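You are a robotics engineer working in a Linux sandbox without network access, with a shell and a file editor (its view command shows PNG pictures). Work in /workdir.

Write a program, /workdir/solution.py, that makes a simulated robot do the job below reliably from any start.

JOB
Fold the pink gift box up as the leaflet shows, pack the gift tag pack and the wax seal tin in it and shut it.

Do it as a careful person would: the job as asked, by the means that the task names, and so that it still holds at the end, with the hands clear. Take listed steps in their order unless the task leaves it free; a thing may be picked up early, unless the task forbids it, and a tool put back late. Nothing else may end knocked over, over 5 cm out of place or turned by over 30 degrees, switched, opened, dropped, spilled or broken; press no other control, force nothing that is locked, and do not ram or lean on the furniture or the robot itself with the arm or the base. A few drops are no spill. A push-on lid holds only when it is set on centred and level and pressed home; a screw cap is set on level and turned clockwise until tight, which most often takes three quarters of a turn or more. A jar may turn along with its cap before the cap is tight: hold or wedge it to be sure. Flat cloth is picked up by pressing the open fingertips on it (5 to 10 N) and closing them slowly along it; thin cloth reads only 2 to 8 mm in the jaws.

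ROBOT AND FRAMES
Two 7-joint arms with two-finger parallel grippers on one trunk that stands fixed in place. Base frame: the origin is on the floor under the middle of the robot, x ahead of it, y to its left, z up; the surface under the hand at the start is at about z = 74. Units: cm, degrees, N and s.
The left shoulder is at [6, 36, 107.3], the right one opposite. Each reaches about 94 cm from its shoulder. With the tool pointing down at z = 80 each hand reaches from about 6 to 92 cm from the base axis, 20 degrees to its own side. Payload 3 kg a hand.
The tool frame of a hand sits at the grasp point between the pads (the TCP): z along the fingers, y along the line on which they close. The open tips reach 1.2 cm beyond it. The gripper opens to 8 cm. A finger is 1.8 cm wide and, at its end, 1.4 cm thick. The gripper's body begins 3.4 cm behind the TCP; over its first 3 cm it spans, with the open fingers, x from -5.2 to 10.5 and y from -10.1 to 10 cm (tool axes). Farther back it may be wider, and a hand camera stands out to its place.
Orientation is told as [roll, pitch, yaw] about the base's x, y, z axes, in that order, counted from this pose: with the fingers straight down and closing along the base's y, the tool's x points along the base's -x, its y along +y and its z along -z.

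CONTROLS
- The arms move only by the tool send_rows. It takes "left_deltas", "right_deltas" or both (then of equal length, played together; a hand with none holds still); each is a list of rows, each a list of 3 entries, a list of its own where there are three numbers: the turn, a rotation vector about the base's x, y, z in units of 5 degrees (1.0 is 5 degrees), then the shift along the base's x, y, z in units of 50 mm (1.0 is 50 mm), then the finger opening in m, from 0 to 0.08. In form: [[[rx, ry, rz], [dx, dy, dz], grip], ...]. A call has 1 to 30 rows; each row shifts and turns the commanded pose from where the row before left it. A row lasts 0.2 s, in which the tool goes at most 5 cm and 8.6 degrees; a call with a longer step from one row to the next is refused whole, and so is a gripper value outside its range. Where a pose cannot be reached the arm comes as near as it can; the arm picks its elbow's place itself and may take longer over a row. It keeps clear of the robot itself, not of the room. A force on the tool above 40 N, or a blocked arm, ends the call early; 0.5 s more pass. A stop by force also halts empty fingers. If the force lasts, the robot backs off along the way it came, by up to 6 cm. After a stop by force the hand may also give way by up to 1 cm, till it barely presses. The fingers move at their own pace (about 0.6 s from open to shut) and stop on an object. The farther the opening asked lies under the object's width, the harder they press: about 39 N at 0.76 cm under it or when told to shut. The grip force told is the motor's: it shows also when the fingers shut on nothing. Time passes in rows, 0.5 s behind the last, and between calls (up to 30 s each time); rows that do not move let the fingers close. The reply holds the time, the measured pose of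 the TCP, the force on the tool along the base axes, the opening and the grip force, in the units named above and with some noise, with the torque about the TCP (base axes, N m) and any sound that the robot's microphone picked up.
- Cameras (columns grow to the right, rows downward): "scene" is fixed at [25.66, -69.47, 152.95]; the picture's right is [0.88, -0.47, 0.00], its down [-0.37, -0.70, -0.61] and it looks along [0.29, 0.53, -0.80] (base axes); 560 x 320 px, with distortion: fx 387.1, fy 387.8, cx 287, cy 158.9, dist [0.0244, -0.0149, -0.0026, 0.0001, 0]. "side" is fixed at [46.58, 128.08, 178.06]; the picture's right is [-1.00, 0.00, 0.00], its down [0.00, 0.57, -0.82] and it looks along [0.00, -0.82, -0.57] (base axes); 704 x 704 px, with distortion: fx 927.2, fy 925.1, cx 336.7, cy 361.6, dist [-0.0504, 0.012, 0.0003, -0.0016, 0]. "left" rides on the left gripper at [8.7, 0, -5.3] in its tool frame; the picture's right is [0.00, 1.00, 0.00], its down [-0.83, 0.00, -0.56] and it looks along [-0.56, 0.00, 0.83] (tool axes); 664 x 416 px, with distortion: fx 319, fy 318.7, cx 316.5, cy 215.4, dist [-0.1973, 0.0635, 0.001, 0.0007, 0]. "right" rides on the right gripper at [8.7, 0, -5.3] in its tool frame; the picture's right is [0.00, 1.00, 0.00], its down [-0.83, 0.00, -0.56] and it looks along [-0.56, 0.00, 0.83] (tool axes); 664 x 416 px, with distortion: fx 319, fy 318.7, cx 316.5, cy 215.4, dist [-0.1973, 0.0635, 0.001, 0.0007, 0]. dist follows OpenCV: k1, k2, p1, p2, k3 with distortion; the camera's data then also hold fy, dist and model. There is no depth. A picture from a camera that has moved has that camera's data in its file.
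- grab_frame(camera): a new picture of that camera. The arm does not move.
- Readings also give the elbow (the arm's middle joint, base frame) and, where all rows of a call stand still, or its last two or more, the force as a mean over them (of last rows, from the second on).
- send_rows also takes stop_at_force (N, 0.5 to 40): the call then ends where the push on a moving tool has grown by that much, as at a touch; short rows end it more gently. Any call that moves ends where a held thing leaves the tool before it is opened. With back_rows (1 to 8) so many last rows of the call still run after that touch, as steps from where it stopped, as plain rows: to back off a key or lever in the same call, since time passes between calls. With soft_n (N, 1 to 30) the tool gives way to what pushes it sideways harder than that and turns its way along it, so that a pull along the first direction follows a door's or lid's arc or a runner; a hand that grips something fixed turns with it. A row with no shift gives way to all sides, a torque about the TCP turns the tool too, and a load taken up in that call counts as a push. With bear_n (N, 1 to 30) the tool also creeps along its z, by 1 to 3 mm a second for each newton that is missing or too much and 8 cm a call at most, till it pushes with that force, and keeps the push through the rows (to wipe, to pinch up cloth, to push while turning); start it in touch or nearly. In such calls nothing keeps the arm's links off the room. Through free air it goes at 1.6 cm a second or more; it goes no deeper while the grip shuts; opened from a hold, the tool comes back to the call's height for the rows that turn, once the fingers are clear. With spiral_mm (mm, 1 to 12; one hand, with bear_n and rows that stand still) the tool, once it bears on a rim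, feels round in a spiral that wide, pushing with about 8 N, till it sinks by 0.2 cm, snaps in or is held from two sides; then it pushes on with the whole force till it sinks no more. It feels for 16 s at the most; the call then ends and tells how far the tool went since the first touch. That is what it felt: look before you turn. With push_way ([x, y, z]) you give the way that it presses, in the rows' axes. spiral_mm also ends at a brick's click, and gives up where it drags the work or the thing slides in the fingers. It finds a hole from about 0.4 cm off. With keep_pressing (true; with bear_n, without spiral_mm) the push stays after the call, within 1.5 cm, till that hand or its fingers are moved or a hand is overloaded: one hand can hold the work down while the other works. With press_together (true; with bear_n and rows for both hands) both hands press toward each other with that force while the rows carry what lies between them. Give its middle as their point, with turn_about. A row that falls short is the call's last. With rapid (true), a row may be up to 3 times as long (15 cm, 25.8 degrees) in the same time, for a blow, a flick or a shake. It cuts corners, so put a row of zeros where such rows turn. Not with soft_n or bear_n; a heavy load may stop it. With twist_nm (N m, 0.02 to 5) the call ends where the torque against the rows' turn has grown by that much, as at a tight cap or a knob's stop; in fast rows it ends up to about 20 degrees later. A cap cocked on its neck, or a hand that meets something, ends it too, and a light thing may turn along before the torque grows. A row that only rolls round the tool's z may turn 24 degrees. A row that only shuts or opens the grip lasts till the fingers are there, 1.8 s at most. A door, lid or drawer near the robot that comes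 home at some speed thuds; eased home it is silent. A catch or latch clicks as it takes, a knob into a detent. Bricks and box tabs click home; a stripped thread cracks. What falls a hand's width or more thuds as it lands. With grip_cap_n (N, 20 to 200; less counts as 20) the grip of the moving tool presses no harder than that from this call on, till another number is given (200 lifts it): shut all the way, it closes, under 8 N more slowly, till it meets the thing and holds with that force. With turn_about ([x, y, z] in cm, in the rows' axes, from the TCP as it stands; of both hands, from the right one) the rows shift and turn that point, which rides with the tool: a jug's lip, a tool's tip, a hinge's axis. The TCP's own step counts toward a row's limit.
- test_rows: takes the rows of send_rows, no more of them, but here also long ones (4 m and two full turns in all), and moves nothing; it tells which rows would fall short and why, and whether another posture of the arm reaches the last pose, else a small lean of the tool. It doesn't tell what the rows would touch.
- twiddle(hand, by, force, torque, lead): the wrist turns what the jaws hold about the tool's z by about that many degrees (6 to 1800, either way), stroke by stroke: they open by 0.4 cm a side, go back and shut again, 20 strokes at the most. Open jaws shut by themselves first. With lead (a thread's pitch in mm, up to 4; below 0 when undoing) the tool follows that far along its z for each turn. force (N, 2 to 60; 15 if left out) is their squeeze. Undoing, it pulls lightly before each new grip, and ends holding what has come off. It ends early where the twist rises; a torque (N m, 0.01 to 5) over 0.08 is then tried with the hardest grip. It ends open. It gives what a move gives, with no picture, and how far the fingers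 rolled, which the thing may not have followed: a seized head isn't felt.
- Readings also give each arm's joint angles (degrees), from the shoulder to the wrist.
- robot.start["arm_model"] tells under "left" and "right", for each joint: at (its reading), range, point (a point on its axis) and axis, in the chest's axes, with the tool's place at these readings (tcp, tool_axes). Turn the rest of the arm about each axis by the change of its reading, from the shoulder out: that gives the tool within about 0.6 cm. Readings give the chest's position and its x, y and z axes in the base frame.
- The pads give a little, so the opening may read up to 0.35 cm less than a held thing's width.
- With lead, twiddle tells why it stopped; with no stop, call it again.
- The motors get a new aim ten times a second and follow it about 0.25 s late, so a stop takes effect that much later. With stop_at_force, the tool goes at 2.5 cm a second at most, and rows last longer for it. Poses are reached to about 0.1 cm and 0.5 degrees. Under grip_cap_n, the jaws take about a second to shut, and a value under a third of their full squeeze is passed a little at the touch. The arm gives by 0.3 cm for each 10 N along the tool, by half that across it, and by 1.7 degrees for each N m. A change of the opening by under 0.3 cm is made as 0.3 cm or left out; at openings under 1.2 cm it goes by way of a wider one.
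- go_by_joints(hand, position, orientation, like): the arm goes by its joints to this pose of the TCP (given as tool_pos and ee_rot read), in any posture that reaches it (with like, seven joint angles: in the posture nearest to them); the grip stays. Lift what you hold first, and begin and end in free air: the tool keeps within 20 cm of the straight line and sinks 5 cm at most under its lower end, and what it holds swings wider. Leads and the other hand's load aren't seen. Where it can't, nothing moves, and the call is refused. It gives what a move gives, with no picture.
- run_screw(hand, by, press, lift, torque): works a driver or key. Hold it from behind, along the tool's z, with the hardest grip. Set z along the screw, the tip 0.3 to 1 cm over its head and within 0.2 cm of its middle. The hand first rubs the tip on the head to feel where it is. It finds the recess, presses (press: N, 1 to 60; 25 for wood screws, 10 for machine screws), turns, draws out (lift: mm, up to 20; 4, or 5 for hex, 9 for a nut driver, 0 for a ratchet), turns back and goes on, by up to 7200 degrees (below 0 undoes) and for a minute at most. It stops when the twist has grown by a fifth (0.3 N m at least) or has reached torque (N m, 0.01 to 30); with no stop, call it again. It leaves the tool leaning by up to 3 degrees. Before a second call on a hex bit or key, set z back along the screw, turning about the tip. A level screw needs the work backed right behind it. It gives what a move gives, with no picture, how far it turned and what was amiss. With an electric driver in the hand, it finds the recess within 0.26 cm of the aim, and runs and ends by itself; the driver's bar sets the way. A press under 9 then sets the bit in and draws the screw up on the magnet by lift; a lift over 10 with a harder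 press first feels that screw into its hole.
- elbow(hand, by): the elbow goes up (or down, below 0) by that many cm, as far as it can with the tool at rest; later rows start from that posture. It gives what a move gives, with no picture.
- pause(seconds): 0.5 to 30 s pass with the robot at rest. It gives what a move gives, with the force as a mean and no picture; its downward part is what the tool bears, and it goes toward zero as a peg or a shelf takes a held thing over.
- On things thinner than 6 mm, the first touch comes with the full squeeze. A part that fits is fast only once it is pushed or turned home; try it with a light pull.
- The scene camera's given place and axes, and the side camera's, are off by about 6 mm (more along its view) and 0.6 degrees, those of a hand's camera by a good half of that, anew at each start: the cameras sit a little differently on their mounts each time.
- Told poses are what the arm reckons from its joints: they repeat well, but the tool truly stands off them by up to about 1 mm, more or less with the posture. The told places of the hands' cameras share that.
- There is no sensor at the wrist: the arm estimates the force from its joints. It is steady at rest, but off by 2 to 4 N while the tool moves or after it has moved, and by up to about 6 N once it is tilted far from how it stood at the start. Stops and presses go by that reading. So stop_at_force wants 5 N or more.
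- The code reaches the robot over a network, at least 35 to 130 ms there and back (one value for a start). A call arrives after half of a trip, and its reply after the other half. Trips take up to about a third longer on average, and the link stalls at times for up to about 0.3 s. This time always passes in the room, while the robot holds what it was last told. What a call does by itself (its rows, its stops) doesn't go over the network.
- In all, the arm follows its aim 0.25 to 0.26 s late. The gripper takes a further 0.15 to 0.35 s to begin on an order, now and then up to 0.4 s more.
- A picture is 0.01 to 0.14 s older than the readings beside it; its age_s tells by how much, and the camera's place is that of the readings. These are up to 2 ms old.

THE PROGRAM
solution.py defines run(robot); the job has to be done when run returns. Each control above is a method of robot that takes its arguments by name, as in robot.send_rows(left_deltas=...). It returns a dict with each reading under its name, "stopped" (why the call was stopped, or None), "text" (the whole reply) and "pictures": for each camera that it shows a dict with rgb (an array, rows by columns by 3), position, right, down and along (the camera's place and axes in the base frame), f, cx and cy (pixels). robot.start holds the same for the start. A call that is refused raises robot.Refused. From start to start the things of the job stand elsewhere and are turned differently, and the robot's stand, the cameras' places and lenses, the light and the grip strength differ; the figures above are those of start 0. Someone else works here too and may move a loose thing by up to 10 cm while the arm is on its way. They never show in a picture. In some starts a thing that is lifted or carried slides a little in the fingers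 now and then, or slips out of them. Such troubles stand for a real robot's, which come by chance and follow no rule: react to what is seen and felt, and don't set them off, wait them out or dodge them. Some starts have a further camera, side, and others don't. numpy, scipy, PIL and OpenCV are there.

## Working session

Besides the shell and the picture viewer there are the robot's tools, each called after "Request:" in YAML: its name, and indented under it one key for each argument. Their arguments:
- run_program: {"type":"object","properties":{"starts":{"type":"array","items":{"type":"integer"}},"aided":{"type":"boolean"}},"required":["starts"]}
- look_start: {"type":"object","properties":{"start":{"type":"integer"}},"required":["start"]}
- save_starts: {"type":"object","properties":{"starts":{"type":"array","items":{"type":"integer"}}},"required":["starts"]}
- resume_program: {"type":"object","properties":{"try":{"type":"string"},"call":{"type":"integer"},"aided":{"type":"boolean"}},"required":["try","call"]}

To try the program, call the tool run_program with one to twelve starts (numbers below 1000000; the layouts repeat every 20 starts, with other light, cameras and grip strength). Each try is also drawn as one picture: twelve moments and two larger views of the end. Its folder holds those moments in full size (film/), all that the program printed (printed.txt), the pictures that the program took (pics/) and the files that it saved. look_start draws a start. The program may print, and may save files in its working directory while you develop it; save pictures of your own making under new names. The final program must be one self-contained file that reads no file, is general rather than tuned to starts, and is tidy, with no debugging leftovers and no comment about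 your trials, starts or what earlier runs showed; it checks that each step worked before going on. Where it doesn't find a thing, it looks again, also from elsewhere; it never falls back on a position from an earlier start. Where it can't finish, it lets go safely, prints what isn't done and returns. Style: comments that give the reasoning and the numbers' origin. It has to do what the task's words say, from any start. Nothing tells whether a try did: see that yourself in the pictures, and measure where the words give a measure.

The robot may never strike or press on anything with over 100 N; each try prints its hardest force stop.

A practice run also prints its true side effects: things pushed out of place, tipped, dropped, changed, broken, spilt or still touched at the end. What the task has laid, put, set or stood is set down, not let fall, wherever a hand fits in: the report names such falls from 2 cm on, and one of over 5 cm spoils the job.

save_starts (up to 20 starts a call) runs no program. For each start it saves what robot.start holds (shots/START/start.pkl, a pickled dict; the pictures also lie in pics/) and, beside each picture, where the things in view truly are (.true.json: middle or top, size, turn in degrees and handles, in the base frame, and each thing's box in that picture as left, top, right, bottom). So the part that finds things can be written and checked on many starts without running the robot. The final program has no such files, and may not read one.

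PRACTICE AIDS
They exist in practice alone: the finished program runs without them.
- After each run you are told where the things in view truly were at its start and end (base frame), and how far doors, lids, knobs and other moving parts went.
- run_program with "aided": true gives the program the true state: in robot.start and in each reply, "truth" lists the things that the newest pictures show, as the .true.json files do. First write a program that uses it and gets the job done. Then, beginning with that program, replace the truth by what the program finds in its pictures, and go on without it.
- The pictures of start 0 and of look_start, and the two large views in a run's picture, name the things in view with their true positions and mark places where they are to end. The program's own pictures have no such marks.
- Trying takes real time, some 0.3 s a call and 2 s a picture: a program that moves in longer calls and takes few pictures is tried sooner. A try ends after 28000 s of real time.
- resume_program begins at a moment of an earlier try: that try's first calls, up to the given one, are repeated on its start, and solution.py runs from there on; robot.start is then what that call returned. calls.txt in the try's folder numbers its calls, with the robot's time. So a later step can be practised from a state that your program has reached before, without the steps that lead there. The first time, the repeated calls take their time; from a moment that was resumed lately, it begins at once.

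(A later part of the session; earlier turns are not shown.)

```bash
cd /workdir && cat src/b_*.py src/c_*.py
```

```text
# ----------------------------------------------------------------------------------------------------- the blank

# Measured on the flat blank. Creases are taken as hinges in the middle of the card.
CARD = 0.3
HALF_U, HALF_V, EAR_V = 8.15, 7.65, 7.33       # the creases round the floor, and those of the ears
WALL, WALL_TOP, BACK_WALL, LID = 4.35, 0.6, 4.3, 14.3
WING_U, WING, FLAP_V, FLAP = 7.75, 3.55, -26.25, 3.6
RIM = 4.62                                     # the finished front wall's height
FLAP_REST = 69                                 # where the flap stays after a bend of 125 degrees

Panel = namedtuple("Panel", "parent hinge out outline")


def across(u0, v0, u1, v1):
    return [(-u0, v0), (u0, v0), (u1, v1), (-u1, v1)]


def blank_panels():
    """Each panel with its parent, a point of its crease, the way it points while flat and its (convex) outline."""
    panels = {
        "floor": Panel(None, (0, 0), (0, 1), across(HALF_U, -HALF_V, HALF_U, HALF_V)),
        "front wall": Panel("floor", (0, HALF_V), (0, 1), across(8.35, HALF_V, 8.35, 12.0)),
        "wall top": Panel("front wall", (0, 12.0), (0, 1), across(7.95, 12.0, 7.95, 12.6)),
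        "inner wall": Panel("wall top", (0, 12.6), (0, 1), across(7.95, 12.6, 7.65, 16.7)),
        "back wall": Panel("floor", (0, -HALF_V), (0, -1), across(8.3, -HALF_V, 8.3, -11.95)),
        "lid": Panel("back wall", (0, -11.95), (0, -1), across(WING_U, -11.95, WING_U, FLAP_V)),
        "flap": Panel("lid", (0, FLAP_V), (0, -1), across(7.25, FLAP_V, 6.1, FLAP_V - FLAP)),
    }
    for s in (1, -1):
        for name, parent, hinge, out, outline in (
                ("side", "floor", (HALF_U, 0), (1, 0),
                 [(HALF_U, -EAR_V), (12.5, -EAR_V), (12.5, EAR_V), (HALF_U, EAR_V)]),
                ("front ear", ("side", s), (0, EAR_V), (0, 1),
                 [(8.5, EAR_V), (12.35, EAR_V), (12.35, 10.8), (11.4, 12.8), (8.5, 12.8)]),
                ("back ear", ("side", s), (0, -EAR_V), (0, -1),
                 [(8.5, -EAR_V), (12.35, -EAR_V), (12.35, -10.4), (11.4, -12.45), (8.5, -12.45)]),
                ("tab", "inner wall", (0, 16.7), (0, 1), [(2.65, 16.7), (6.35, 16.7), (6.2, 17.05), (2.8, 17.05)]),
                ("wing", "lid", (WING_U, 0), (1, 0),
                 [(WING_U, -12.7), (8.8, -13.1), (10.0, -14.4), (11.3, -16.6), (11.3, -24.4), (WING_U, -25.7)])):
            panels[name, s] = Panel(parent, vec(*hinge) * (s, 1), vec(*out) * (s, 1), np.multiply(outline, (s, 1)))
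    return panels


PANELS = blank_panels()


def slabs(angles):
    """The panels' corners in the box's frame, each as [underside, top side], with the creases at these angles."""
    placed, corners = {None: (np.eye(3), np.zeros(3))}, []
    for name, panel in PANELS.items():
        rot, shift = placed[panel.parent]
        if angles[name]:
            hinge, own = vec(*panel.hinge, CARD / 2), spin((panel.out[1], -panel.out[0], 0), angles[name])
            rot, shift = rot @ own, shift + rot @ (hinge - own @ hinge)
        placed[name] = rot, shift
        corners.append(np.array([[(u, v, h) for u, v in panel.outline] for h in (0, CARD)]) @ rot.T + shift)
    return corners


# Points along each panel's edges, 4 mm apart, as weights of its corners.
EDGE_WEIGHTS = [np.vstack([np.linspace(np.eye(len(outline))[k - 1], np.eye(len(outline))[k], endpoint=False,
                                       num=int(np.linalg.norm(vec(*outline[k]) - outline[k - 1]) / 0.4) + 1)
                           for k in range(len(outline))]) for *_, outline in PANELS.values()]


def edge_points(corners, faces):
    return np.vstack([weights @ slab[face] for weights, slab, face in zip(EDGE_WEIGHTS, corners, faces)])


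# -------------------------------------------------------------------------------------------------------- seeing

# A finger of the open gripper as two blocks, pad and shank (tool frame, with 3 mm to spare).
FINGER_BLOCKS = [np.array([(x, side * y, z) for z, half, ys in levels for x in (-half, half) for y in ys])
                 for side in (1, -1) for levels in (((1.6, 1.2, (3.6, 5.8)), (-1.2, 1.4, (3.6, 6.6))),
                                                    ((-1.2, 1.4, (3.9, 6.8)), (-3.6, 2.0, (5.0, 10.0))))]
# The part of the table that the arms work on, as the cells of a map.
CELL = 0.15
GRID = np.stack(np.meshgrid(np.arange(20, 72, CELL), np.arange(-62, 54, CELL), indexing="ij"), axis=-1)

Fit = namedtuple("Fit", "box angles agreement")    # agreement: the share of the model's outline that lies on the card's
Match = namedtuple("Match", "place score")


class View:
    """A hand camera's picture, freed of the lens's distortion and sorted by colour.

    Red and blue are taken as logarithms of their ratios to green, less those of the table's wood. That makes them
    independent of the light and of the camera's cast: the card then reads about (0.15, 0.32), white (-0.2, 0.25)
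    and the pack's teal (-0.7, 0.25). The card's cut edges are grey, so only its faces count as pink.
    """
    BORDER = vec(70, 45)    # straightening widens the picture by so many pixels a side

    def __init__(self, picture, tool, mount):
        self.place, self.mount = vec(*picture["position"]), mount
        self.axes = np.array([picture[way] for way in ("right", "down", "along")])
        self.focus, centre = vec(picture["f"], picture.get("fy", picture["f"])), vec(picture["cx"], picture["cy"])
        self.centre = centre + self.BORDER
        lens, straight = (np.vstack([np.c_[np.diag(self.focus), c], (0, 0, 1)]) for c in (centre, self.centre))
        size = tuple(int(n) for n in picture["rgb"].shape[1::-1] + 2 * self.BORDER)
        maps = cv2.initUndistortRectifyMap(lens, vec(*picture.get("dist", [0] * 5)), None, straight, size, cv2.CV_32FC1)
        # The blur and the offset keep the grain of dark parts from reading as colour.
        rgb = cv2.remap(cv2.GaussianBlur(picture["rgb"].astype(np.float32), (0, 0), 0.7), *maps, cv2.INTER_LINEAR) + 4
        self.seen = cv2.remap(np.ones(picture["rgb"].shape[:2], np.uint8), *maps, cv2.INTER_NEAREST) > 0
        self.seen &= ~self.cover([tool.pos + block @ tool.rot.T for block in FINGER_BLOCKS])
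        self.seen = ndimage.binary_erosion(self.seen, iterations=2)

        red, blue = np.log(rgb[..., 0] / rgb[..., 1]), np.log(rgb[..., 2] / rgb[..., 1])
        wood = self.seen & (blue < np.percentile(blue[self.seen], 30))    # nothing large is yellower
        red, blue = red - np.median(red[wood]), blue - np.median(blue[wood])
        light = rgb[..., 1] / np.median(rgb[..., 1][wood])
        self.pink = self.seen & (red + blue > 0.25) & (red > -0.04) & (light > 0.12)
        self.teal = self.seen & (red < -0.42) & (light > 0.35)
        # A sheen takes the wood half way to white.
        self.white = np.clip((blue - 0.08) / 0.1, 0, 1) * (self.seen & (light > 0.65) & ~self.pink & ~self.teal)
        self.not_wood = self.seen & (np.hypot(red, blue) > 0.2)
        self.card = closed(self.pink, 5)    # with its slits and the cut edges within its outline
        self.votes = np.where(self.card, 1, -1) * self.seen
        self.outside = cv2.GaussianBlur(distance_from(self.card), (0, 0), 1)

    def pixels(self, points):
        """`mount` is how far the camera truly sits off its told place: a shift (cm) and a small turn (radians)."""
        p = (points - self.place) @ self.axes.T - self.mount[:3]
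        p = p + np.cross(self.mount[3:], p)
        return p[..., :2] / np.maximum(p[..., 2:], 1) * self.focus + self.centre

    def at(self, picture, points):
        return ndimage.map_coordinates(picture, np.moveaxis(self.pixels(points)[..., ::-1], -1, 0), float, order=1)

    def laid_flat(self, mask, height=0.0):
        """A mask as it lies on the table's map, for things whose top is at this height."""
        return self.at(mask, np.dstack([GRID, np.full(GRID.shape[:2], TABLE + height)]))

    def cover(self, shapes):
        """The pixels that these convex shapes cover."""
        mask = np.zeros(self.seen.shape, np.uint8)
        pixels = np.int32(16 * self.pixels(np.vstack(shapes)))
        for shape in np.split(pixels, np.cumsum([len(shape) for shape in shapes])[:-1]):
            cv2.fillConvexPoly(mask, cv2.convexHull(shape), 1, cv2.LINE_8, 4)
        return mask > 0

    def faces(self, corners):
        """For each slab 0 if the camera sees its underside, else 1."""
        return [int((self.place - slab[0, 0]) @ (slab[1, 0] - slab[0, 0]) > CARD ** 2 / 2) for slab in corners]

    def box_cover(self, corners):
        return self.cover([slab[face] for slab, face in zip(corners, self.faces(corners))])


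def closed(mask, radius):
    disc = cv2.getStructuringElement(cv2.MORPH_ELLIPSE, (2 * radius + 1,) * 2)
    return cv2.morphologyEx(mask.astype(np.uint8), cv2.MORPH_CLOSE, disc) > 0


def distance_from(mask):
    """In pixels from the mask's edge; below zero inside it."""
    return np.where(mask, 0.5 - ndimage.distance_transform_edt(mask), ndimage.distance_transform_edt(~mask) - 0.5)


def overlap(views, box, corners):
    """The pink pixels that the model covers, less the others."""
    corners = [box.world(slab) for slab in corners]
    return sum(view.votes[view.box_cover(corners)].sum() for view in views)


def slide_to_fit(views, box, angles, reach):
    """Moves the model, by first steps of `reach` cm, to where it overlaps the pink best."""
    corners, start = slabs(angles), vec(box.x, box.y, box.yaw)
    steps = dict(initial_simplex=[start, *(start + reach * np.diag((1, 1, 3)))], xatol=0.2, fatol=np.inf)
    best = optimize.minimize(lambda pose: -overlap(views, Frame(*pose), corners), start,
                             method="Nelder-Mead", options=steps)
    return Frame(*best.x[:2], wrap(best.x[2]))


def rough_fit(views, box, angles, loose):
    """The best overlap near this state, with the `loose` creases tried at all angles. Where the outline cannot
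    tell, as for an ear that no longer sticks out, a toll of a pixel a degree leaves the angle as it is."""
    box, given = slide_to_fit(views, box, angles, 3), angles
    for name in [*loose] * min(len(loose), 2):
        angles = max(({**angles, name: angle} for angle in (given[name], *range(-25, 106, 5))),
                     key=lambda bent: overlap(views, box, slabs(bent)) - abs(bent[name] - given[name]))
    return slide_to_fit(views, box, angles, 0.7), angles


def fine_fit(views, box, angles, loose=(), mounts=()):
    """Lays the model's outline on the card's to within a pixel, and fits these cameras' mounts along with it."""
    names = list(PANELS)[1:]
    start = np.r_[box.x, box.y, box.yaw, [angles[name] for name in names], np.zeros(6 * len(mounts))]
    # How far each may plausibly be off. A panel that lies flat stays flat; the mounts' figures are the robot's own.
    spread = np.r_[3, 3, 10, [10 if name in loose else 2.5 if angles[name] > 12 else 0.1 for name in names],
                   np.tile([0.4] * 3 + [0.005] * 3, len(mounts))]

    def model(change):
        values = start + spread * change
        for mount, fitted in zip(mounts, values[3 + len(names):].reshape(-1, 6)):
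            mount[:] = fitted
        box, bent = Frame(*values[:2], wrap(values[2])), {**angles, **dict(zip(names, values[3:]))}
        return box, bent, [box.world(slab) for slab in slabs(bent)]

    def outline(view, corners):
        faces, inner = view.faces(corners), ndimage.binary_erosion(closed(view.box_cover(corners), 7), iterations=2)
        shows = ndimage.binary_erosion(view.seen, iterations=4) & ~inner
        return view, faces, view.at(shows, edge_points(corners, faces)) > 0.5

    def gaps(change, outlines):
        corners = model(change)[2]
        return np.hstack([view.at(view.outside, edge_points(corners, faces)[used]) for view, faces, used in outlines])

    def misfit(change, outlines, stray):
        """Neighbouring points share their errors, so each counts for a third; gaps over `stray` pixels count less."""
        gap = gaps(change, outlines)
        return np.r_[np.sign(gap) * stray * np.sqrt(np.log1p((gap / stray) ** 2)) / 3, change]

    change = np.zeros(len(start))
    for stray in (8, 3, 1.2):
        outlines = [outline(view, model(change)[2]) for view in views]
        change = optimize.least_squares(misfit, change, args=(outlines, stray), xtol=1e-3, ftol=1e-3, max_nfev=25).x
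    agrees = np.abs(gaps(change, outlines)) < 2.5
    return Fit(*model(change)[:2], agrees.sum() / max(len(agrees), 60))


def fit_box(views, box, angles, expected):
    """Fits the model after a step that should have left some creases at the `expected` angles. It may have done
    so fully, by half or not at all; the fit starts from each, and a later one has to agree clearly better."""
    best = None
    for share in (1, 0.5, 0) if expected else (1,):
        bent = {**angles, **{name: angles[name] + share * (angle - angles[name]) for name, angle in expected.items()}}
        fit = fine_fit(views, *rough_fit(views, box, bent, expected), expected)
        if best is None or fit.agreement > best.agreement + 0.02:
            best = fit
    return best


def seek_box(views, angles):
    """Seeks the box in every direction about each view's largest pink patch. None if there is no such patch."""
    tries = []
    for view in views:
        patches = ndimage.label(view.laid_flat(view.card) > 0.5)[0]
        sizes = np.bincount(patches.ravel(), minlength=2)[1:] * CELL ** 2
        if sizes.max() > 80:
            middle = GRID[patches == 1 + sizes.argmax()].mean(axis=0)
            tries += [slide_to_fit(views, Frame(*middle, yaw), angles, 5) for yaw in range(0, 360, 45)]
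    return max(tries, key=lambda box: overlap(views, box, slabs(angles)), default=None)


def top_pattern(item, yaw):
    """Weights for the colours on and round an item's top; a perfect match sums to 1. The tin has a white label in
    a red rim, which reads as pink. The pack is white with a teal band 2.8 cm wide across its middle."""
    def share(zone):
        return zone / zone.sum()

    x, y = np.meshgrid(*[np.arange(-40, 41) * CELL] * 2, indexing="ij")
    if item.length == item.width:
        inside = item.width / 2 - np.hypot(x, y)
        return {"white": 0.7 * (share(inside > 0.5) - share(abs(inside + 0.2) < 0.3)),
                "pink": 0.3 * share(abs(inside - 0.2) < 0.15), "teal": -2 * share(inside > 0)}
    along, across = abs(x * cos(yaw) + y * sin(yaw)), abs(y * cos(yaw) - x * sin(yaw))
    inside = np.minimum(item.length / 2 - along, item.width / 2 - across)
    return {"white": 0.5 * (share((inside > 0) & (along > 1.4)) - share(abs(inside + 0.4) < 0.3)),
            "teal": 0.5 * share((inside > 0) & (along < 1.4))}


def find_item(item, views):
    """Where an item's top matches the pictures best."""
    best = Match(None, 0.0)
    for view in views:
        maps = {colour: np.float32(view.laid_flat(getattr(view, colour), ITEM_HEIGHT + CARD / 2))
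                for colour in top_pattern(item, 0)}
        for yaw in range(0, 180, 4) if item.length > item.width else [0]:
            score = sum(cv2.filter2D(maps[colour], -1, weights) for colour, weights in top_pattern(item, yaw).items())
            if score.max() > best.score:
                best = Match(Frame(*GRID.reshape(-1, 2)[score.argmax()], yaw), score.max())
    return best


class Room:
    """The free part of the table: whatever is neither wood nor the box is in the way."""
    EDGE = 34     # nearer than this lies the table's own edge, which the card may overhang ...
    PLINTH = 17   # ... up to the robot's plinth

    def __init__(self, views, box, angles):
        corners = [box.world(slab) for slab in slabs(angles)]
        others = [view.not_wood & ~ndimage.binary_dilation(view.box_cover(corners), iterations=7) for view in views]
        taken = np.any([view.laid_flat(mask, 1) > 0.5 for view, mask in zip(views, others)], axis=0)
        self.taken = ndimage.binary_opening(taken, iterations=3) & (GRID[..., 0] > self.EDGE)
        self.clear = distance_from(self.taken) * CELL

    def clearance(self, points):
        cells = np.moveaxis((points - GRID[0, 0]) / CELL, -1, 0)
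        clear = ndimage.map_coordinates(self.clear, cells, order=0, mode="nearest")
        return np.minimum(clear, points[..., 0] - self.PLINTH)

    def free_spot(self, near, radius):
        free = GRID[(self.clear > radius) & (GRID[..., 0] > self.EDGE + 4)]
        return min(free[::7], key=lambda spot: np.linalg.norm(spot - near), default=near)

    def slide(self, box, angles, goal):
        """Frames along which the box gets to the goal: the cheapest way over a lattice of places and turns, with a
        toll for coming within 2.5 cm of anything. The blank is 47 cm long and may have to swing between things."""
        xs, ys = goal.x + np.arange(-6, 19, 1.5), goal.y + np.arange(-42, 10, 1.5)
        yaws = goal.yaw + np.arange(-270, 271, 5)
        lattice = np.stack(np.meshgrid(xs, ys, yaws, indexing="ij"), axis=-1)
        rim = edge_points(slabs(angles), [1] * len(PANELS))[::3]
        room = np.stack([self.clearance(lattice[:, :, 0, None, :2] + (rim @ turn("z", yaw).T)[:, :2]).min(axis=-1)
                         for yaw in yaws], axis=-1)
        toll, steps = 3 * np.clip(2.5 - room, 0, None) ** 2, np.indices((3, 3, 3)) - 1
        lengths = np.linalg.norm(steps, axis=0)
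        cost = np.where(np.abs(lattice - (goal.x, goal.y, goal.yaw)).max(axis=-1) < 0.1, 0, 1e9)
        while True:
            cheaper = np.minimum(cost, toll + ndimage.grey_erosion(cost, structure=-lengths, mode="nearest"))
            if np.array_equal(cheaper, cost):
                break
            cost = cheaper
        # The box's turn can be undone either way round.
        starts = [(np.abs(xs - box.x).argmin(), np.abs(ys - box.y).argmin(), k)
                  for k in np.flatnonzero(np.abs(wrap(yaws - box.yaw)) <= 2.5)]
        way_there = [min(starts, key=cost.__getitem__)]
        while cost[way_there[-1]] > 0:
            around = np.clip(steps.reshape(3, -1).T + way_there[-1], 0, np.subtract(cost.shape, 1))
            way_there.append(min(map(tuple, around), key=cost.__getitem__))
        return [Frame(*lattice[node]) for node in way_there[1:-1]] + [goal]
```

```bash
cd /workdir && cat src/d_*.py
```

```text
# ------------------------------------------------------------------------------------------------------- folding

def lean(degrees, rot=DOWN):
    """Leans a hand's wrist towards the box's back (or, below zero, towards its front)."""
    return turn("x", degrees) @ rot


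def way(angle):
    """The direction from the box's back over its top to its front, in which the back wall and the lid swing."""
    return vec(0, -cos(angle), sin(angle))


def press(rig, box, hand, point, rot, opening, force, at=(0, 0, TIP)):
    """Presses fingertips on a point of the card and keeps the push while the other hand works. A hard touch can
    trip the force limit, so the last millimetres are slow, and a trip only starts the press anew."""
    way_down = [box.pose(vec(*point) + over * UP, rot, opening, at) for over in (1.8, 0.9, 0.45, 0.2, 0.05, -0.1)]
    for last in (False, False, True):
        try:
            rig.move(hand, *way_down)
            rig.move(hand, *[Pose()] * 5, bear_n=force, keep_pressing=True, push_way=[0, 0, -1])
            break
        except Hitch:
            if last:
                raise
    rig.resync(hand)
    tip = box.local(rig.told[hand].pos + rig.told[hand].rot @ at)
    if abs(tip[2] - point[2]) > 0.6:
        raise Hitch("the holding hand did not meet the card where it should be")


def hold_flat(rig, box, hand, u, v, opening):
    """Pins a flat panel. 27 N gives about 13 N of friction; the lean keeps the two wrists apart."""
    rot = lean(-7, TO_FRONT) if hand == box.front else lean(7, TO_BACK)
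    rig.travel({hand: [box.pose((u, v, 6.5), rot, opening)]})
    press(rig, box, hand, (u, v, CARD), rot, opening, 27)


class Flap:
    """A flap that lies flat, and the poses of the shut fingers that fold it. They work with the outer face of a
    fingertip, the only flat side it has; places are given for the lower edge of that face."""

    def __init__(self, box, hinge, out, length, rot):
        self.box, self.hinge, self.out, self.length, self.rot = box, vec(*hinge, 0), vec(*out, 0), length, rot
        self.corner = vec(0, 0, TIP) - FINGER * np.round(self.out @ rot)

    def at(self, out, height, tilt=0):
        rot = spin(np.cross(UP, self.out), tilt) @ self.rot
        return self.box.pose(self.hinge + out * self.out + height * UP, rot, 0, self.corner)

    def edge(self, angle, push, below=0.0, tilt=0):
        """Against the free edge of the flap at this angle, pushed in by `push`."""
        return self.at(self.length * cos(angle) + CARD / 2 * sin(angle) - push,
                       max(0, self.length * sin(angle) - below), tilt)

    def face(self, angle, radius, tilt=0):
        """Against the underside of the flap at this angle."""
        return self.at(radius * cos(angle) + CARD / 2 * sin(angle),
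                       radius * sin(angle) + CARD / 2 * (1 - cos(angle)), tilt)


def feel_edge(rig, hand, flap):
    """Finds the flap's edge by touch and moves `flap` there. False if the finger went under it instead."""
    on, beyond = flap.length - 1.8, flap.length + 0.7
    # The card's top gives the height: the fingertip has to pass the table by a hair to meet a 3 mm edge.
    # The pad gives by 0.04 mm a newton.
    rig.move(hand, *[flap.at(on, height) for height in (2, 1, 0.6, 0.4, 0.25, 0.1, -0.05)])
    low = rig.measured(hand).pos[2] + 0.004 * rig.force(hand)[2] - TABLE - TIP - 0.195
    start = flap.at(beyond, low)
    rig.move(hand, flap.at(on, 1.2), flap.at(beyond + 0.3, 1.2), flap.at(beyond + 0.3, low + 0.3),
             flap.at(beyond, low + 0.15), start)
    miss = start.pos[2] - rig.measured(hand).pos[2]
    if abs(miss) > 0.04:
        rig.shift(hand, miss * UP)
    out = flap.box.axes @ flap.out
    # The force estimate jumps as the arm starts, so only a stop that a second try cannot pass is the edge.
    for attempt in range(5):
        gone = (start.pos - rig.measured(hand).pos) @ out
        if rig.shift(hand, (gone - 1.7) * out, stop_at_force=7, step=0.1):
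            return False
        if attempt and (start.pos - rig.measured(hand).pos) @ out - gone < 0.15:
            break
    off = (rig.told[hand].pos - flap.edge(0, 0).pos) @ out + 0.08    # the stop comes 0.8 mm after the touch
    flap.hinge = flap.hinge + off * flap.out + low * UP
    return True


def raise_edge(rig, hand, flap, last):
    """No finger fits under flat card, so its edge is lifted by friction: pushed towards the crease, then along its
    arc. It then rests high enough for a fingertip. The arms give about 1 cm for 22 N, so the push is 13 N."""
    push = 0.6
    if feel_edge(rig, hand, flap):
        rig.move(hand, *[flap.edge(0, share * push) for share in (0.6, 0.9, 0.9)],
                 *[flap.edge(a, push) for a in (1, 3, 6, *range(10, last + 1, 5))])


def fold_over(rig, hand, flap, angle, last, tilt=0):
    """Bends a flap that stands at `angle` over to `last`, lets the crease set and backs off along the same arc."""
    length = flap.length
    rig.travel({hand: [flap.at(length - 1.8 if angle < 10 else length + 0.85, 6.5)]})
    if angle < 10:
        raise_edge(rig, hand, flap, 35)
    push = 0.15 if angle < 10 else 0.45    # an edge that was only seen, not felt, is known to 3 mm

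    def tilted(a):
        return tilt * np.clip((a - 35) / 55, 0, 1)

    rig.move(hand, *[flap.at(length + 0.85, height) for height in (2.5, 1, 0.4)],
             *[flap.edge(a, push, 0.75, tilted(a)) for a in range(13, 91, 11)],
             *[flap.face(a, length - 1.1, tilted(a)) for a in (*range(100, last - 3, 12), last)])
    rig.wait(3)
    rig.move(hand, *[flap.face(a, length - 0.95, tilted(a)) for a in (145, 120, 90) if a < last],
             flap.at(2.3, length - 1), flap.at(2.3, 6.5))


def fold_side(rig, box, s, angle):
    """Bent to 164 degrees a side wall comes to rest about upright."""
    rig.travel({box.front: [box.pose((-2.2 * s, 4, 8), lean(-7, TO_FRONT), 7)],
                box.back: [box.pose((12 * s, -8, 8), TO_BACK, 0)]})
    hold_flat(rig, box, box.front, -2.2 * s, 4, 7)
    fold_over(rig, box.back, Flap(box, (HALF_U * s, -6.2), (s, 0), WALL, TO_BACK), angle, 164)


def pinch_side(rig, box, hand, s, v, rot, outwards=0):
    """Takes a standing side wall between the fingers. Returns the pose on it, as a function of the box's frame."""
    rot = turn("y", s * outwards) @ rot

    def on_wall(frame, height=2.2, grip=None):
        return frame.pose((s * (HALF_U + height * sin(outwards)), v, height), rot, grip)

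    rig.travel({hand: [on_wall(box, 6.5, 3.5)]})
    rig.move(hand, on_wall(box), step=1.5)
    rig.grip(hand, 0, grip_cap_n=60)
    return on_wall


def release(rig, hand):
    rig.grip(hand, 3.5)
    rig.rise({hand: 6.5})


def fold_ear(rig, box, hand, s, end):
    """Swings the ear at the front (end 1) or back (end -1) of side s round until it almost lies on that side. One
    finger pushes it; then the jaws close on ear and side together, so the side takes no load. The fingertips stay
    2.6 cm up, since the other finger swings wide and has to pass over low things on the table."""
    rot = TO_FRONT if end > 0 else TO_BACK
    side_u, opening, radius, low = HALF_U + 0.1, 4.5, 3.6, 2.6

    def at(angle, height=low, gap=0.0):
        stand_off = CARD / 2 + gap + FINGER / 2 * abs(cos(angle)) + HALF_PAD * abs(sin(angle))
        u = side_u - radius * sin(angle) + stand_off * cos(angle) + FINGER / 2 + opening / 2
        v = EAR_V + radius * cos(angle) + stand_off * sin(angle)
        return box.pose((s * u, end * v, height), rot, opening)

    rig.travel({hand: [at(-35, 6.5, 1.0)]})
    rig.move(hand, at(-35, low, 1.0), *[at(a) for a in range(-30, 151, 15)],
             box.pose((s * (side_u - 0.65), end * 5.0, low), rot))
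    rig.grip(hand, 1.8)
    rig.wait(2)
    rig.grip(hand, opening)
    rig.move(hand, at(150), at(120), at(90), at(75), at(75, 6.5))


def leading(box, v, height, opening, tilt):
    """The front hand, placed by the outer edge of the fingertip that is nearer to the box's back."""
    return box.pose((1.2, v, height), lean(-tilt), opening, (0, -opening / 2 - FINGER, TIP))


def trailing(box, v, height, opening, tilt):
    """The front hand, placed by the inner edge of its other fingertip."""
    return box.pose((1.2, v, height), lean(-tilt), opening, (0, opening / 2, TIP))


def lift_front(rig, box, raised):
    """Swings the front wall, with wall top and inner wall as one strip, upright. It comes to rest half way."""
    rig.travel({FRONT: [box.pose((1.2, 19, 9), DOWN, 0)], BACK: [box.pose((0, -6, 8), lean(7, TO_BACK), 7)]})
    hold_flat(rig, box, BACK, 0, -4.7, 7)
    flap = Flap(box, (1.2, HALF_V), (0, 1), 9.05, DOWN)
    if not raised:
        rig.move(FRONT, flap.at(flap.length - 1.8, 6))
        raise_edge(rig, FRONT, flap, 40)

    def polar(a, radius, tilt):
        """The fingertip reaches 1 cm under the strip's end."""
        return leading(box, flap.hinge[1] + radius * cos(a) - sin(tilt), radius * sin(a) - cos(tilt), 0, tilt)

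    rig.move(FRONT, leading(box, 17.5, 4, 0, 0), leading(box, 17.5, 1, 0, 0), leading(box, 17.3, 0.25, 0, 0),
             polar(8, 8.85, 0), polar(13, 8.75, 3), *[polar(a, 8.75, min(22, a / 2.5)) for a in range(20, 101, 10)])
    rig.wait(1)
    rig.move(FRONT, polar(75, 9.5, 12), polar(55, 11, 20))


def crease_inner_wall(rig, box, angles):
    """Holds the inner wall and bends it by 100 degrees while the front wall goes down again. Unbent, the strip
    would fold at whichever of its three creases gave first."""
    def held(wall, top, inner, grip=None, radius=2.1):
        tip = (vec(0, HALF_V, CARD / 2) + WALL * way(180 - wall) + WALL_TOP * way(180 - wall - top)
               + radius * way(180 - wall - top - inner))
        return box.pose(tip, lean(wall + top + inner - 90), grip)

    start, end = vec(*angles) + (3, 2, 3), vec(3, 14, 103)
    rig.travel({FRONT: [box.pose((0, 17, 13), DOWN, 4), held(*start, 4, 6.5)]})
    rig.move(FRONT, held(*start, 4, 4.5), held(*start))
    rig.grip(FRONT, 0, grip_cap_n=200)
    rig.move(FRONT, *[held(*between) for between in np.linspace(start, end, 13)[1:]])
    rig.wait(2.5)
    rig.move(FRONT, held(20, 8, 65))
    rig.grip(FRONT, 4.2)
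    rig.move(FRONT, held(20, 8, 65, radius=7))


def roll_front(rig, box, sprung):
    """Pushes the front wall up, rolls the inner wall over the ears and presses its tabs into the floor's slots."""
    rig.travel({FRONT: [leading(box, 17, 9, 4.2, 0)], BACK: [box.pose((-3.6, -6, 8), lean(7, TO_BACK), 3.6)]})
    hold_flat(rig, box, BACK, -3.6, -4.9, 3.6)
    if sprung:
        # After a roll that did not lock, the inner wall is bent far enough to pass under the leading finger.
        rig.move(FRONT, trailing(box, 12, 7, 6.5, 25), trailing(box, 12, 2.2, 6.5, 25))
        upright = (10, 2.6, 6.5, 25), (7.9, 3.5, 6.5, 25), (8, 3.5, 4.2, 22)
        rig.move(FRONT, *[trailing(box, *p) for p in upright], step=1.2)
    else:
        over = (13, 4), (11.5, 4.7), (10, 5.5), (8.2, 6.1), (6.4, 6.2), (4.8, 5.8), (3.7, 5.1)
        rig.move(FRONT, leading(box, 16, 4, 4.2, 0), *[leading(box, *p, 4.2, 12) for p in over], step=1.2)
    # One finger has led the inner wall over the top. The other now backs the front wall while the jaws close.
    for p in (8.6, 3.4, 3.9, 12), (8.4, 2.7, 3.7, 12), (8.1, 2.0, 3.1, 10), (7.9, 1.7, 2.1, 8), (7.9, 1.8, 1.5, 6):
        rig.move(FRONT, trailing(box, *p), trailing(box, *p))
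    seat_tabs(rig, box)
    rig.grip(FRONT, 3)


def seat_tabs(rig, box):
    """Presses on the wall top with the palm, while the jaws keep the tabs over their slots. That takes an opening
    within 0.7 mm of the three layers' thickness: any wider and the tabs land on the floor, any narrower and the
    pads stick on the front wall. Tilted by 17 degrees, the palm arrives before the fingertips meet the floor."""
    def at(v, height):
        return box.pose((0.2, v, height), turn("y", 17) @ DOWN)

    rig.travel({FRONT: [at(EAR_V, 1.2)]})
    opening, rig.clicks = 0.95, 0
    for _ in range(6):
        # A firm pinch draws the hand onto the wall's true middle; a little beyond it, the inner pad does the work.
        rig.grip(FRONT, 0.5)
        rig.wait(0.5)
        middle = box.local(rig.measured(FRONT).pos)[1] + 0.12
        rig.grip(FRONT, 1.6)
        rig.travel({FRONT: [at(middle, 1.2)]}, within=0.03)
        rig.grip(FRONT, opening)
        rig.wait(0.5)
        if rig.reply[FRONT + "_grasp_force"] > 8:
            opening += 0.05
            continue
        rig.travel({FRONT: [at(middle, 1.2)]}, within=0.03)
        # The two tabs click home at 25 to 30 N, most of which goes into bending the wall top.
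        with suppress(Hitch):
            for height in 0.5, *np.arange(0.15, -1, -0.12):
                if rig.clicks < 2 and rig.force(FRONT)[2] < 32:
                    rig.move(FRONT, at(middle, height))
        rig.wait(1)
        if rig.clicks > 1:
            return
        rig.travel({FRONT: [at(middle, 1.2)]})
        opening -= 0.03


def on_lid(wall, lid, radius, behind=0.0):
    """A point of the lid, `radius` from its crease, with the back wall and the lid at these angles."""
    return (vec(0, -HALF_V, CARD / 2) + BACK_WALL * way(wall) + radius * way(wall + lid)
            + behind * way(wall + lid - 90))


def hold_rim(rig, box):
    """Pins the box by the top of its front wall, leaning well out of the way of the lid's flap."""
    rot, at = lean(-40, TO_FRONT), (0.3, 0, TIP)
    rig.travel({FRONT: [box.pose((0, 7.8, 8), rot, 0, at)]})
    press(rig, box, FRONT, (0, 7.8, RIM), rot, 0, 18, at)


def hold_lid(rig, box, wall, lid):
    """Pins the lid on the table. Where it stands a little, the fingertips meet it at the spot that they are to hold,
    since the box slides more easily than they do."""
    rot, edge, radius = lean(-7, TO_FRONT), (-HALF_PAD, 0, TIP), 5
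    spot = on_lid(wall, lid, radius, -CARD / 2)
    rig.travel({FRONT: [box.pose(spot + 7 * UP, rot, 3, edge)]})
    rig.move(FRONT, box.pose(vec(*spot[:2], max(spot[2], 2.1)), rot, 3, edge), step=2)
    press(rig, box, FRONT, on_lid(0, 0, radius - HALF_PAD, -CARD / 2), rot, 3, 27)


def lid_flap(rig, box):
    """Brings the back hand to the lid's flap. It works off the middle, where the two wrists are farther apart."""
    rig.travel({BACK: [box.pose((4.7, -33, 6.5), TO_BACK, 0), box.pose((4.7, -33, 6.5), DOWN)]})
    return Flap(box, (4.7, FLAP_V), (0, -1), FLAP, DOWN)


def lift_back(rig, box, wall, lid, bend):
    """Lifts back wall, lid and flap off the table as one strip, until it stays high enough to be taken hold of."""
    def under(wall, lid, bend, tilt=40, reach=1.5):
        end = on_lid(wall, lid, LID) + FLAP * way(wall + lid + bend) + CARD / 2 * way(wall + lid + bend - 90)
        return box.pose(end + (4.7, 0, 0) - reach * way(90 - tilt), lean(tilt), 0, (0, FINGER, TIP))

    flap = lid_flap(rig, box)
    if wall + lid + bend < 10:
        hold_lid(rig, box, wall, lid)    # held farther off, the strip would buckle under the push on its edge
        rig.move(BACK, flap.at(FLAP - 1.8, 6))
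        raise_edge(rig, BACK, flap, 35)
        rig.move(BACK, flap.at(FLAP + 0.85, 2.5))
    rig.move(BACK, *[flap.at(FLAP + 0.85, height) for height in (2.5, 1, 0.4)])
    rig.rise({FRONT: 6.5})
    hold_flat(rig, box, FRONT, 0, -3, 3)
    # The finger leans more and more, to get under the flap's end as the table leaves it room.
    arc = ((0, 0, 14, 0, 0.6), (0, 0, 24, 10, 1), (2, 1, 30, 20, 1.3), (8, 4, 30, 30), (15, 8, 30, 35), (30, 14, 28),
           (55, 21, 22))
    rig.move(BACK, *[under(*p) for p in arc], step=2)
    rig.wait(2)
    rig.move(BACK, under(25, 6, 15), box.pose((4.7, -36, 10), lean(30)))


def swing_lid(rig, box, start, far, rest):
    """Takes the lid by its flap and bends the creases of back wall, lid and flap from the angles `start` to `far`.
    It lets go at `rest`, about where they spring back to."""
    def held(wall, lid, bend, grip=None, radius=1.7):
        return box.pose(on_lid(wall, lid, LID) + radius * way(wall + lid + bend), lean(90 - wall - lid - bend), grip)

    rig.travel({BACK: [box.pose((0, -33, 22), DOWN, 4), held(*start, 4, 7.5)]})
    hold_rim(rig, box)
    rig.move(BACK, held(*start))
    rig.grip(BACK, 0, grip_cap_n=200)
    rig.move(BACK, *[held(*between) for between in np.linspace(start, far, 13)[1:]])
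    rig.wait(2.5)
    rig.move(BACK, *[held(*between) for between in np.linspace(far, rest, 6)[1:]])
    rig.grip(BACK, 4)
    rig.move(BACK, held(*rest, radius=7.5), box.pose((0, -33, 22), DOWN))


def behind_lid(box, wall, lid, radius, tilt=38):
    """The back hand, with its shut fingertips against the lid's outside."""
    return box.pose(on_lid(wall, lid, radius, CARD / 2), lean(tilt, TO_BACK), 0, (-HALF_PAD, 0, TIP))


def push_back_up(rig, box):
    """Pushes the lid from behind until the back wall stands against the sides. The fingertip slides outwards as it
    goes: its drag brings the wall up before the lid's own crease gives."""
    rig.travel({BACK: [box.pose((0, -32, 16), lean(20, TO_BACK), 0), box.pose((0, -28, 6), lean(38, TO_BACK))]})
    hold_rim(rig, box)
    arc = ((15, 2, 9.3), (28, 4, 9.3), (40, 6, 9.3), (50, 8, 9.4), (60, 10, 9.5), (70, 12, 9.6), (80, 15, 9.8),
           (90, 20, 10), (90, 30, 10.2))
    rig.move(BACK, *[behind_lid(box, *p) for p in arc], step=1.2)


def shut_lid(rig, box):
    """The back hand pushes the lid up and over; the front hand tucks the flap in behind the front wall."""
    def tucker(v, height, tilt=20):
        return box.pose((0, v, height), lean(-tilt, TO_FRONT), 0, (-HALF_PAD, 0, TIP))

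    push_back_up(rig, box)
    try:
        rig.move(BACK, *[behind_lid(box, 90, *p) for p in ((40, 10.4), (50, 10.5), (58, 10.6), (64, 10.7))], step=1.2)
        rig.leave({FRONT: [box.pose((0, 8.8, 5.6), lean(-40, TO_FRONT)), tucker(10, 5.8, 30)]})
        rig.move(BACK, behind_lid(box, 90, 69, 10.7, 35))
        rig.move(FRONT, tucker(8.6, 5.6), tucker(7.5, 5.4), tucker(6.2, 5.3), step=0.5)
        # At 78 degrees the flap's end is 0.7 cm under the rim, and the front hand can leave.
        rig.move(BACK, behind_lid(box, 90, 78, 10.7, 32), step=0.5)
        if rig.force(BACK)[2] > 14:
            raise Hitch("the lid is caught on the rim")
    finally:
        # Straight up, the front hand would catch the flap and bend it back.
        rig.leave({FRONT: [tucker(9, 5.6), tucker(13, 6), tucker(16, 10)]})


def press_lid(rig, box):
    """Presses the lid flush, where friction holds it. It can come up a little as the box settles, hence twice."""
    for _ in range(2):
        rig.move(BACK, *[behind_lid(box, 90, lid, 10.7, 10) for lid in (82, 86, 89)], step=0.5)
        rig.wait(2)
    rig.rise({BACK: 12})
```

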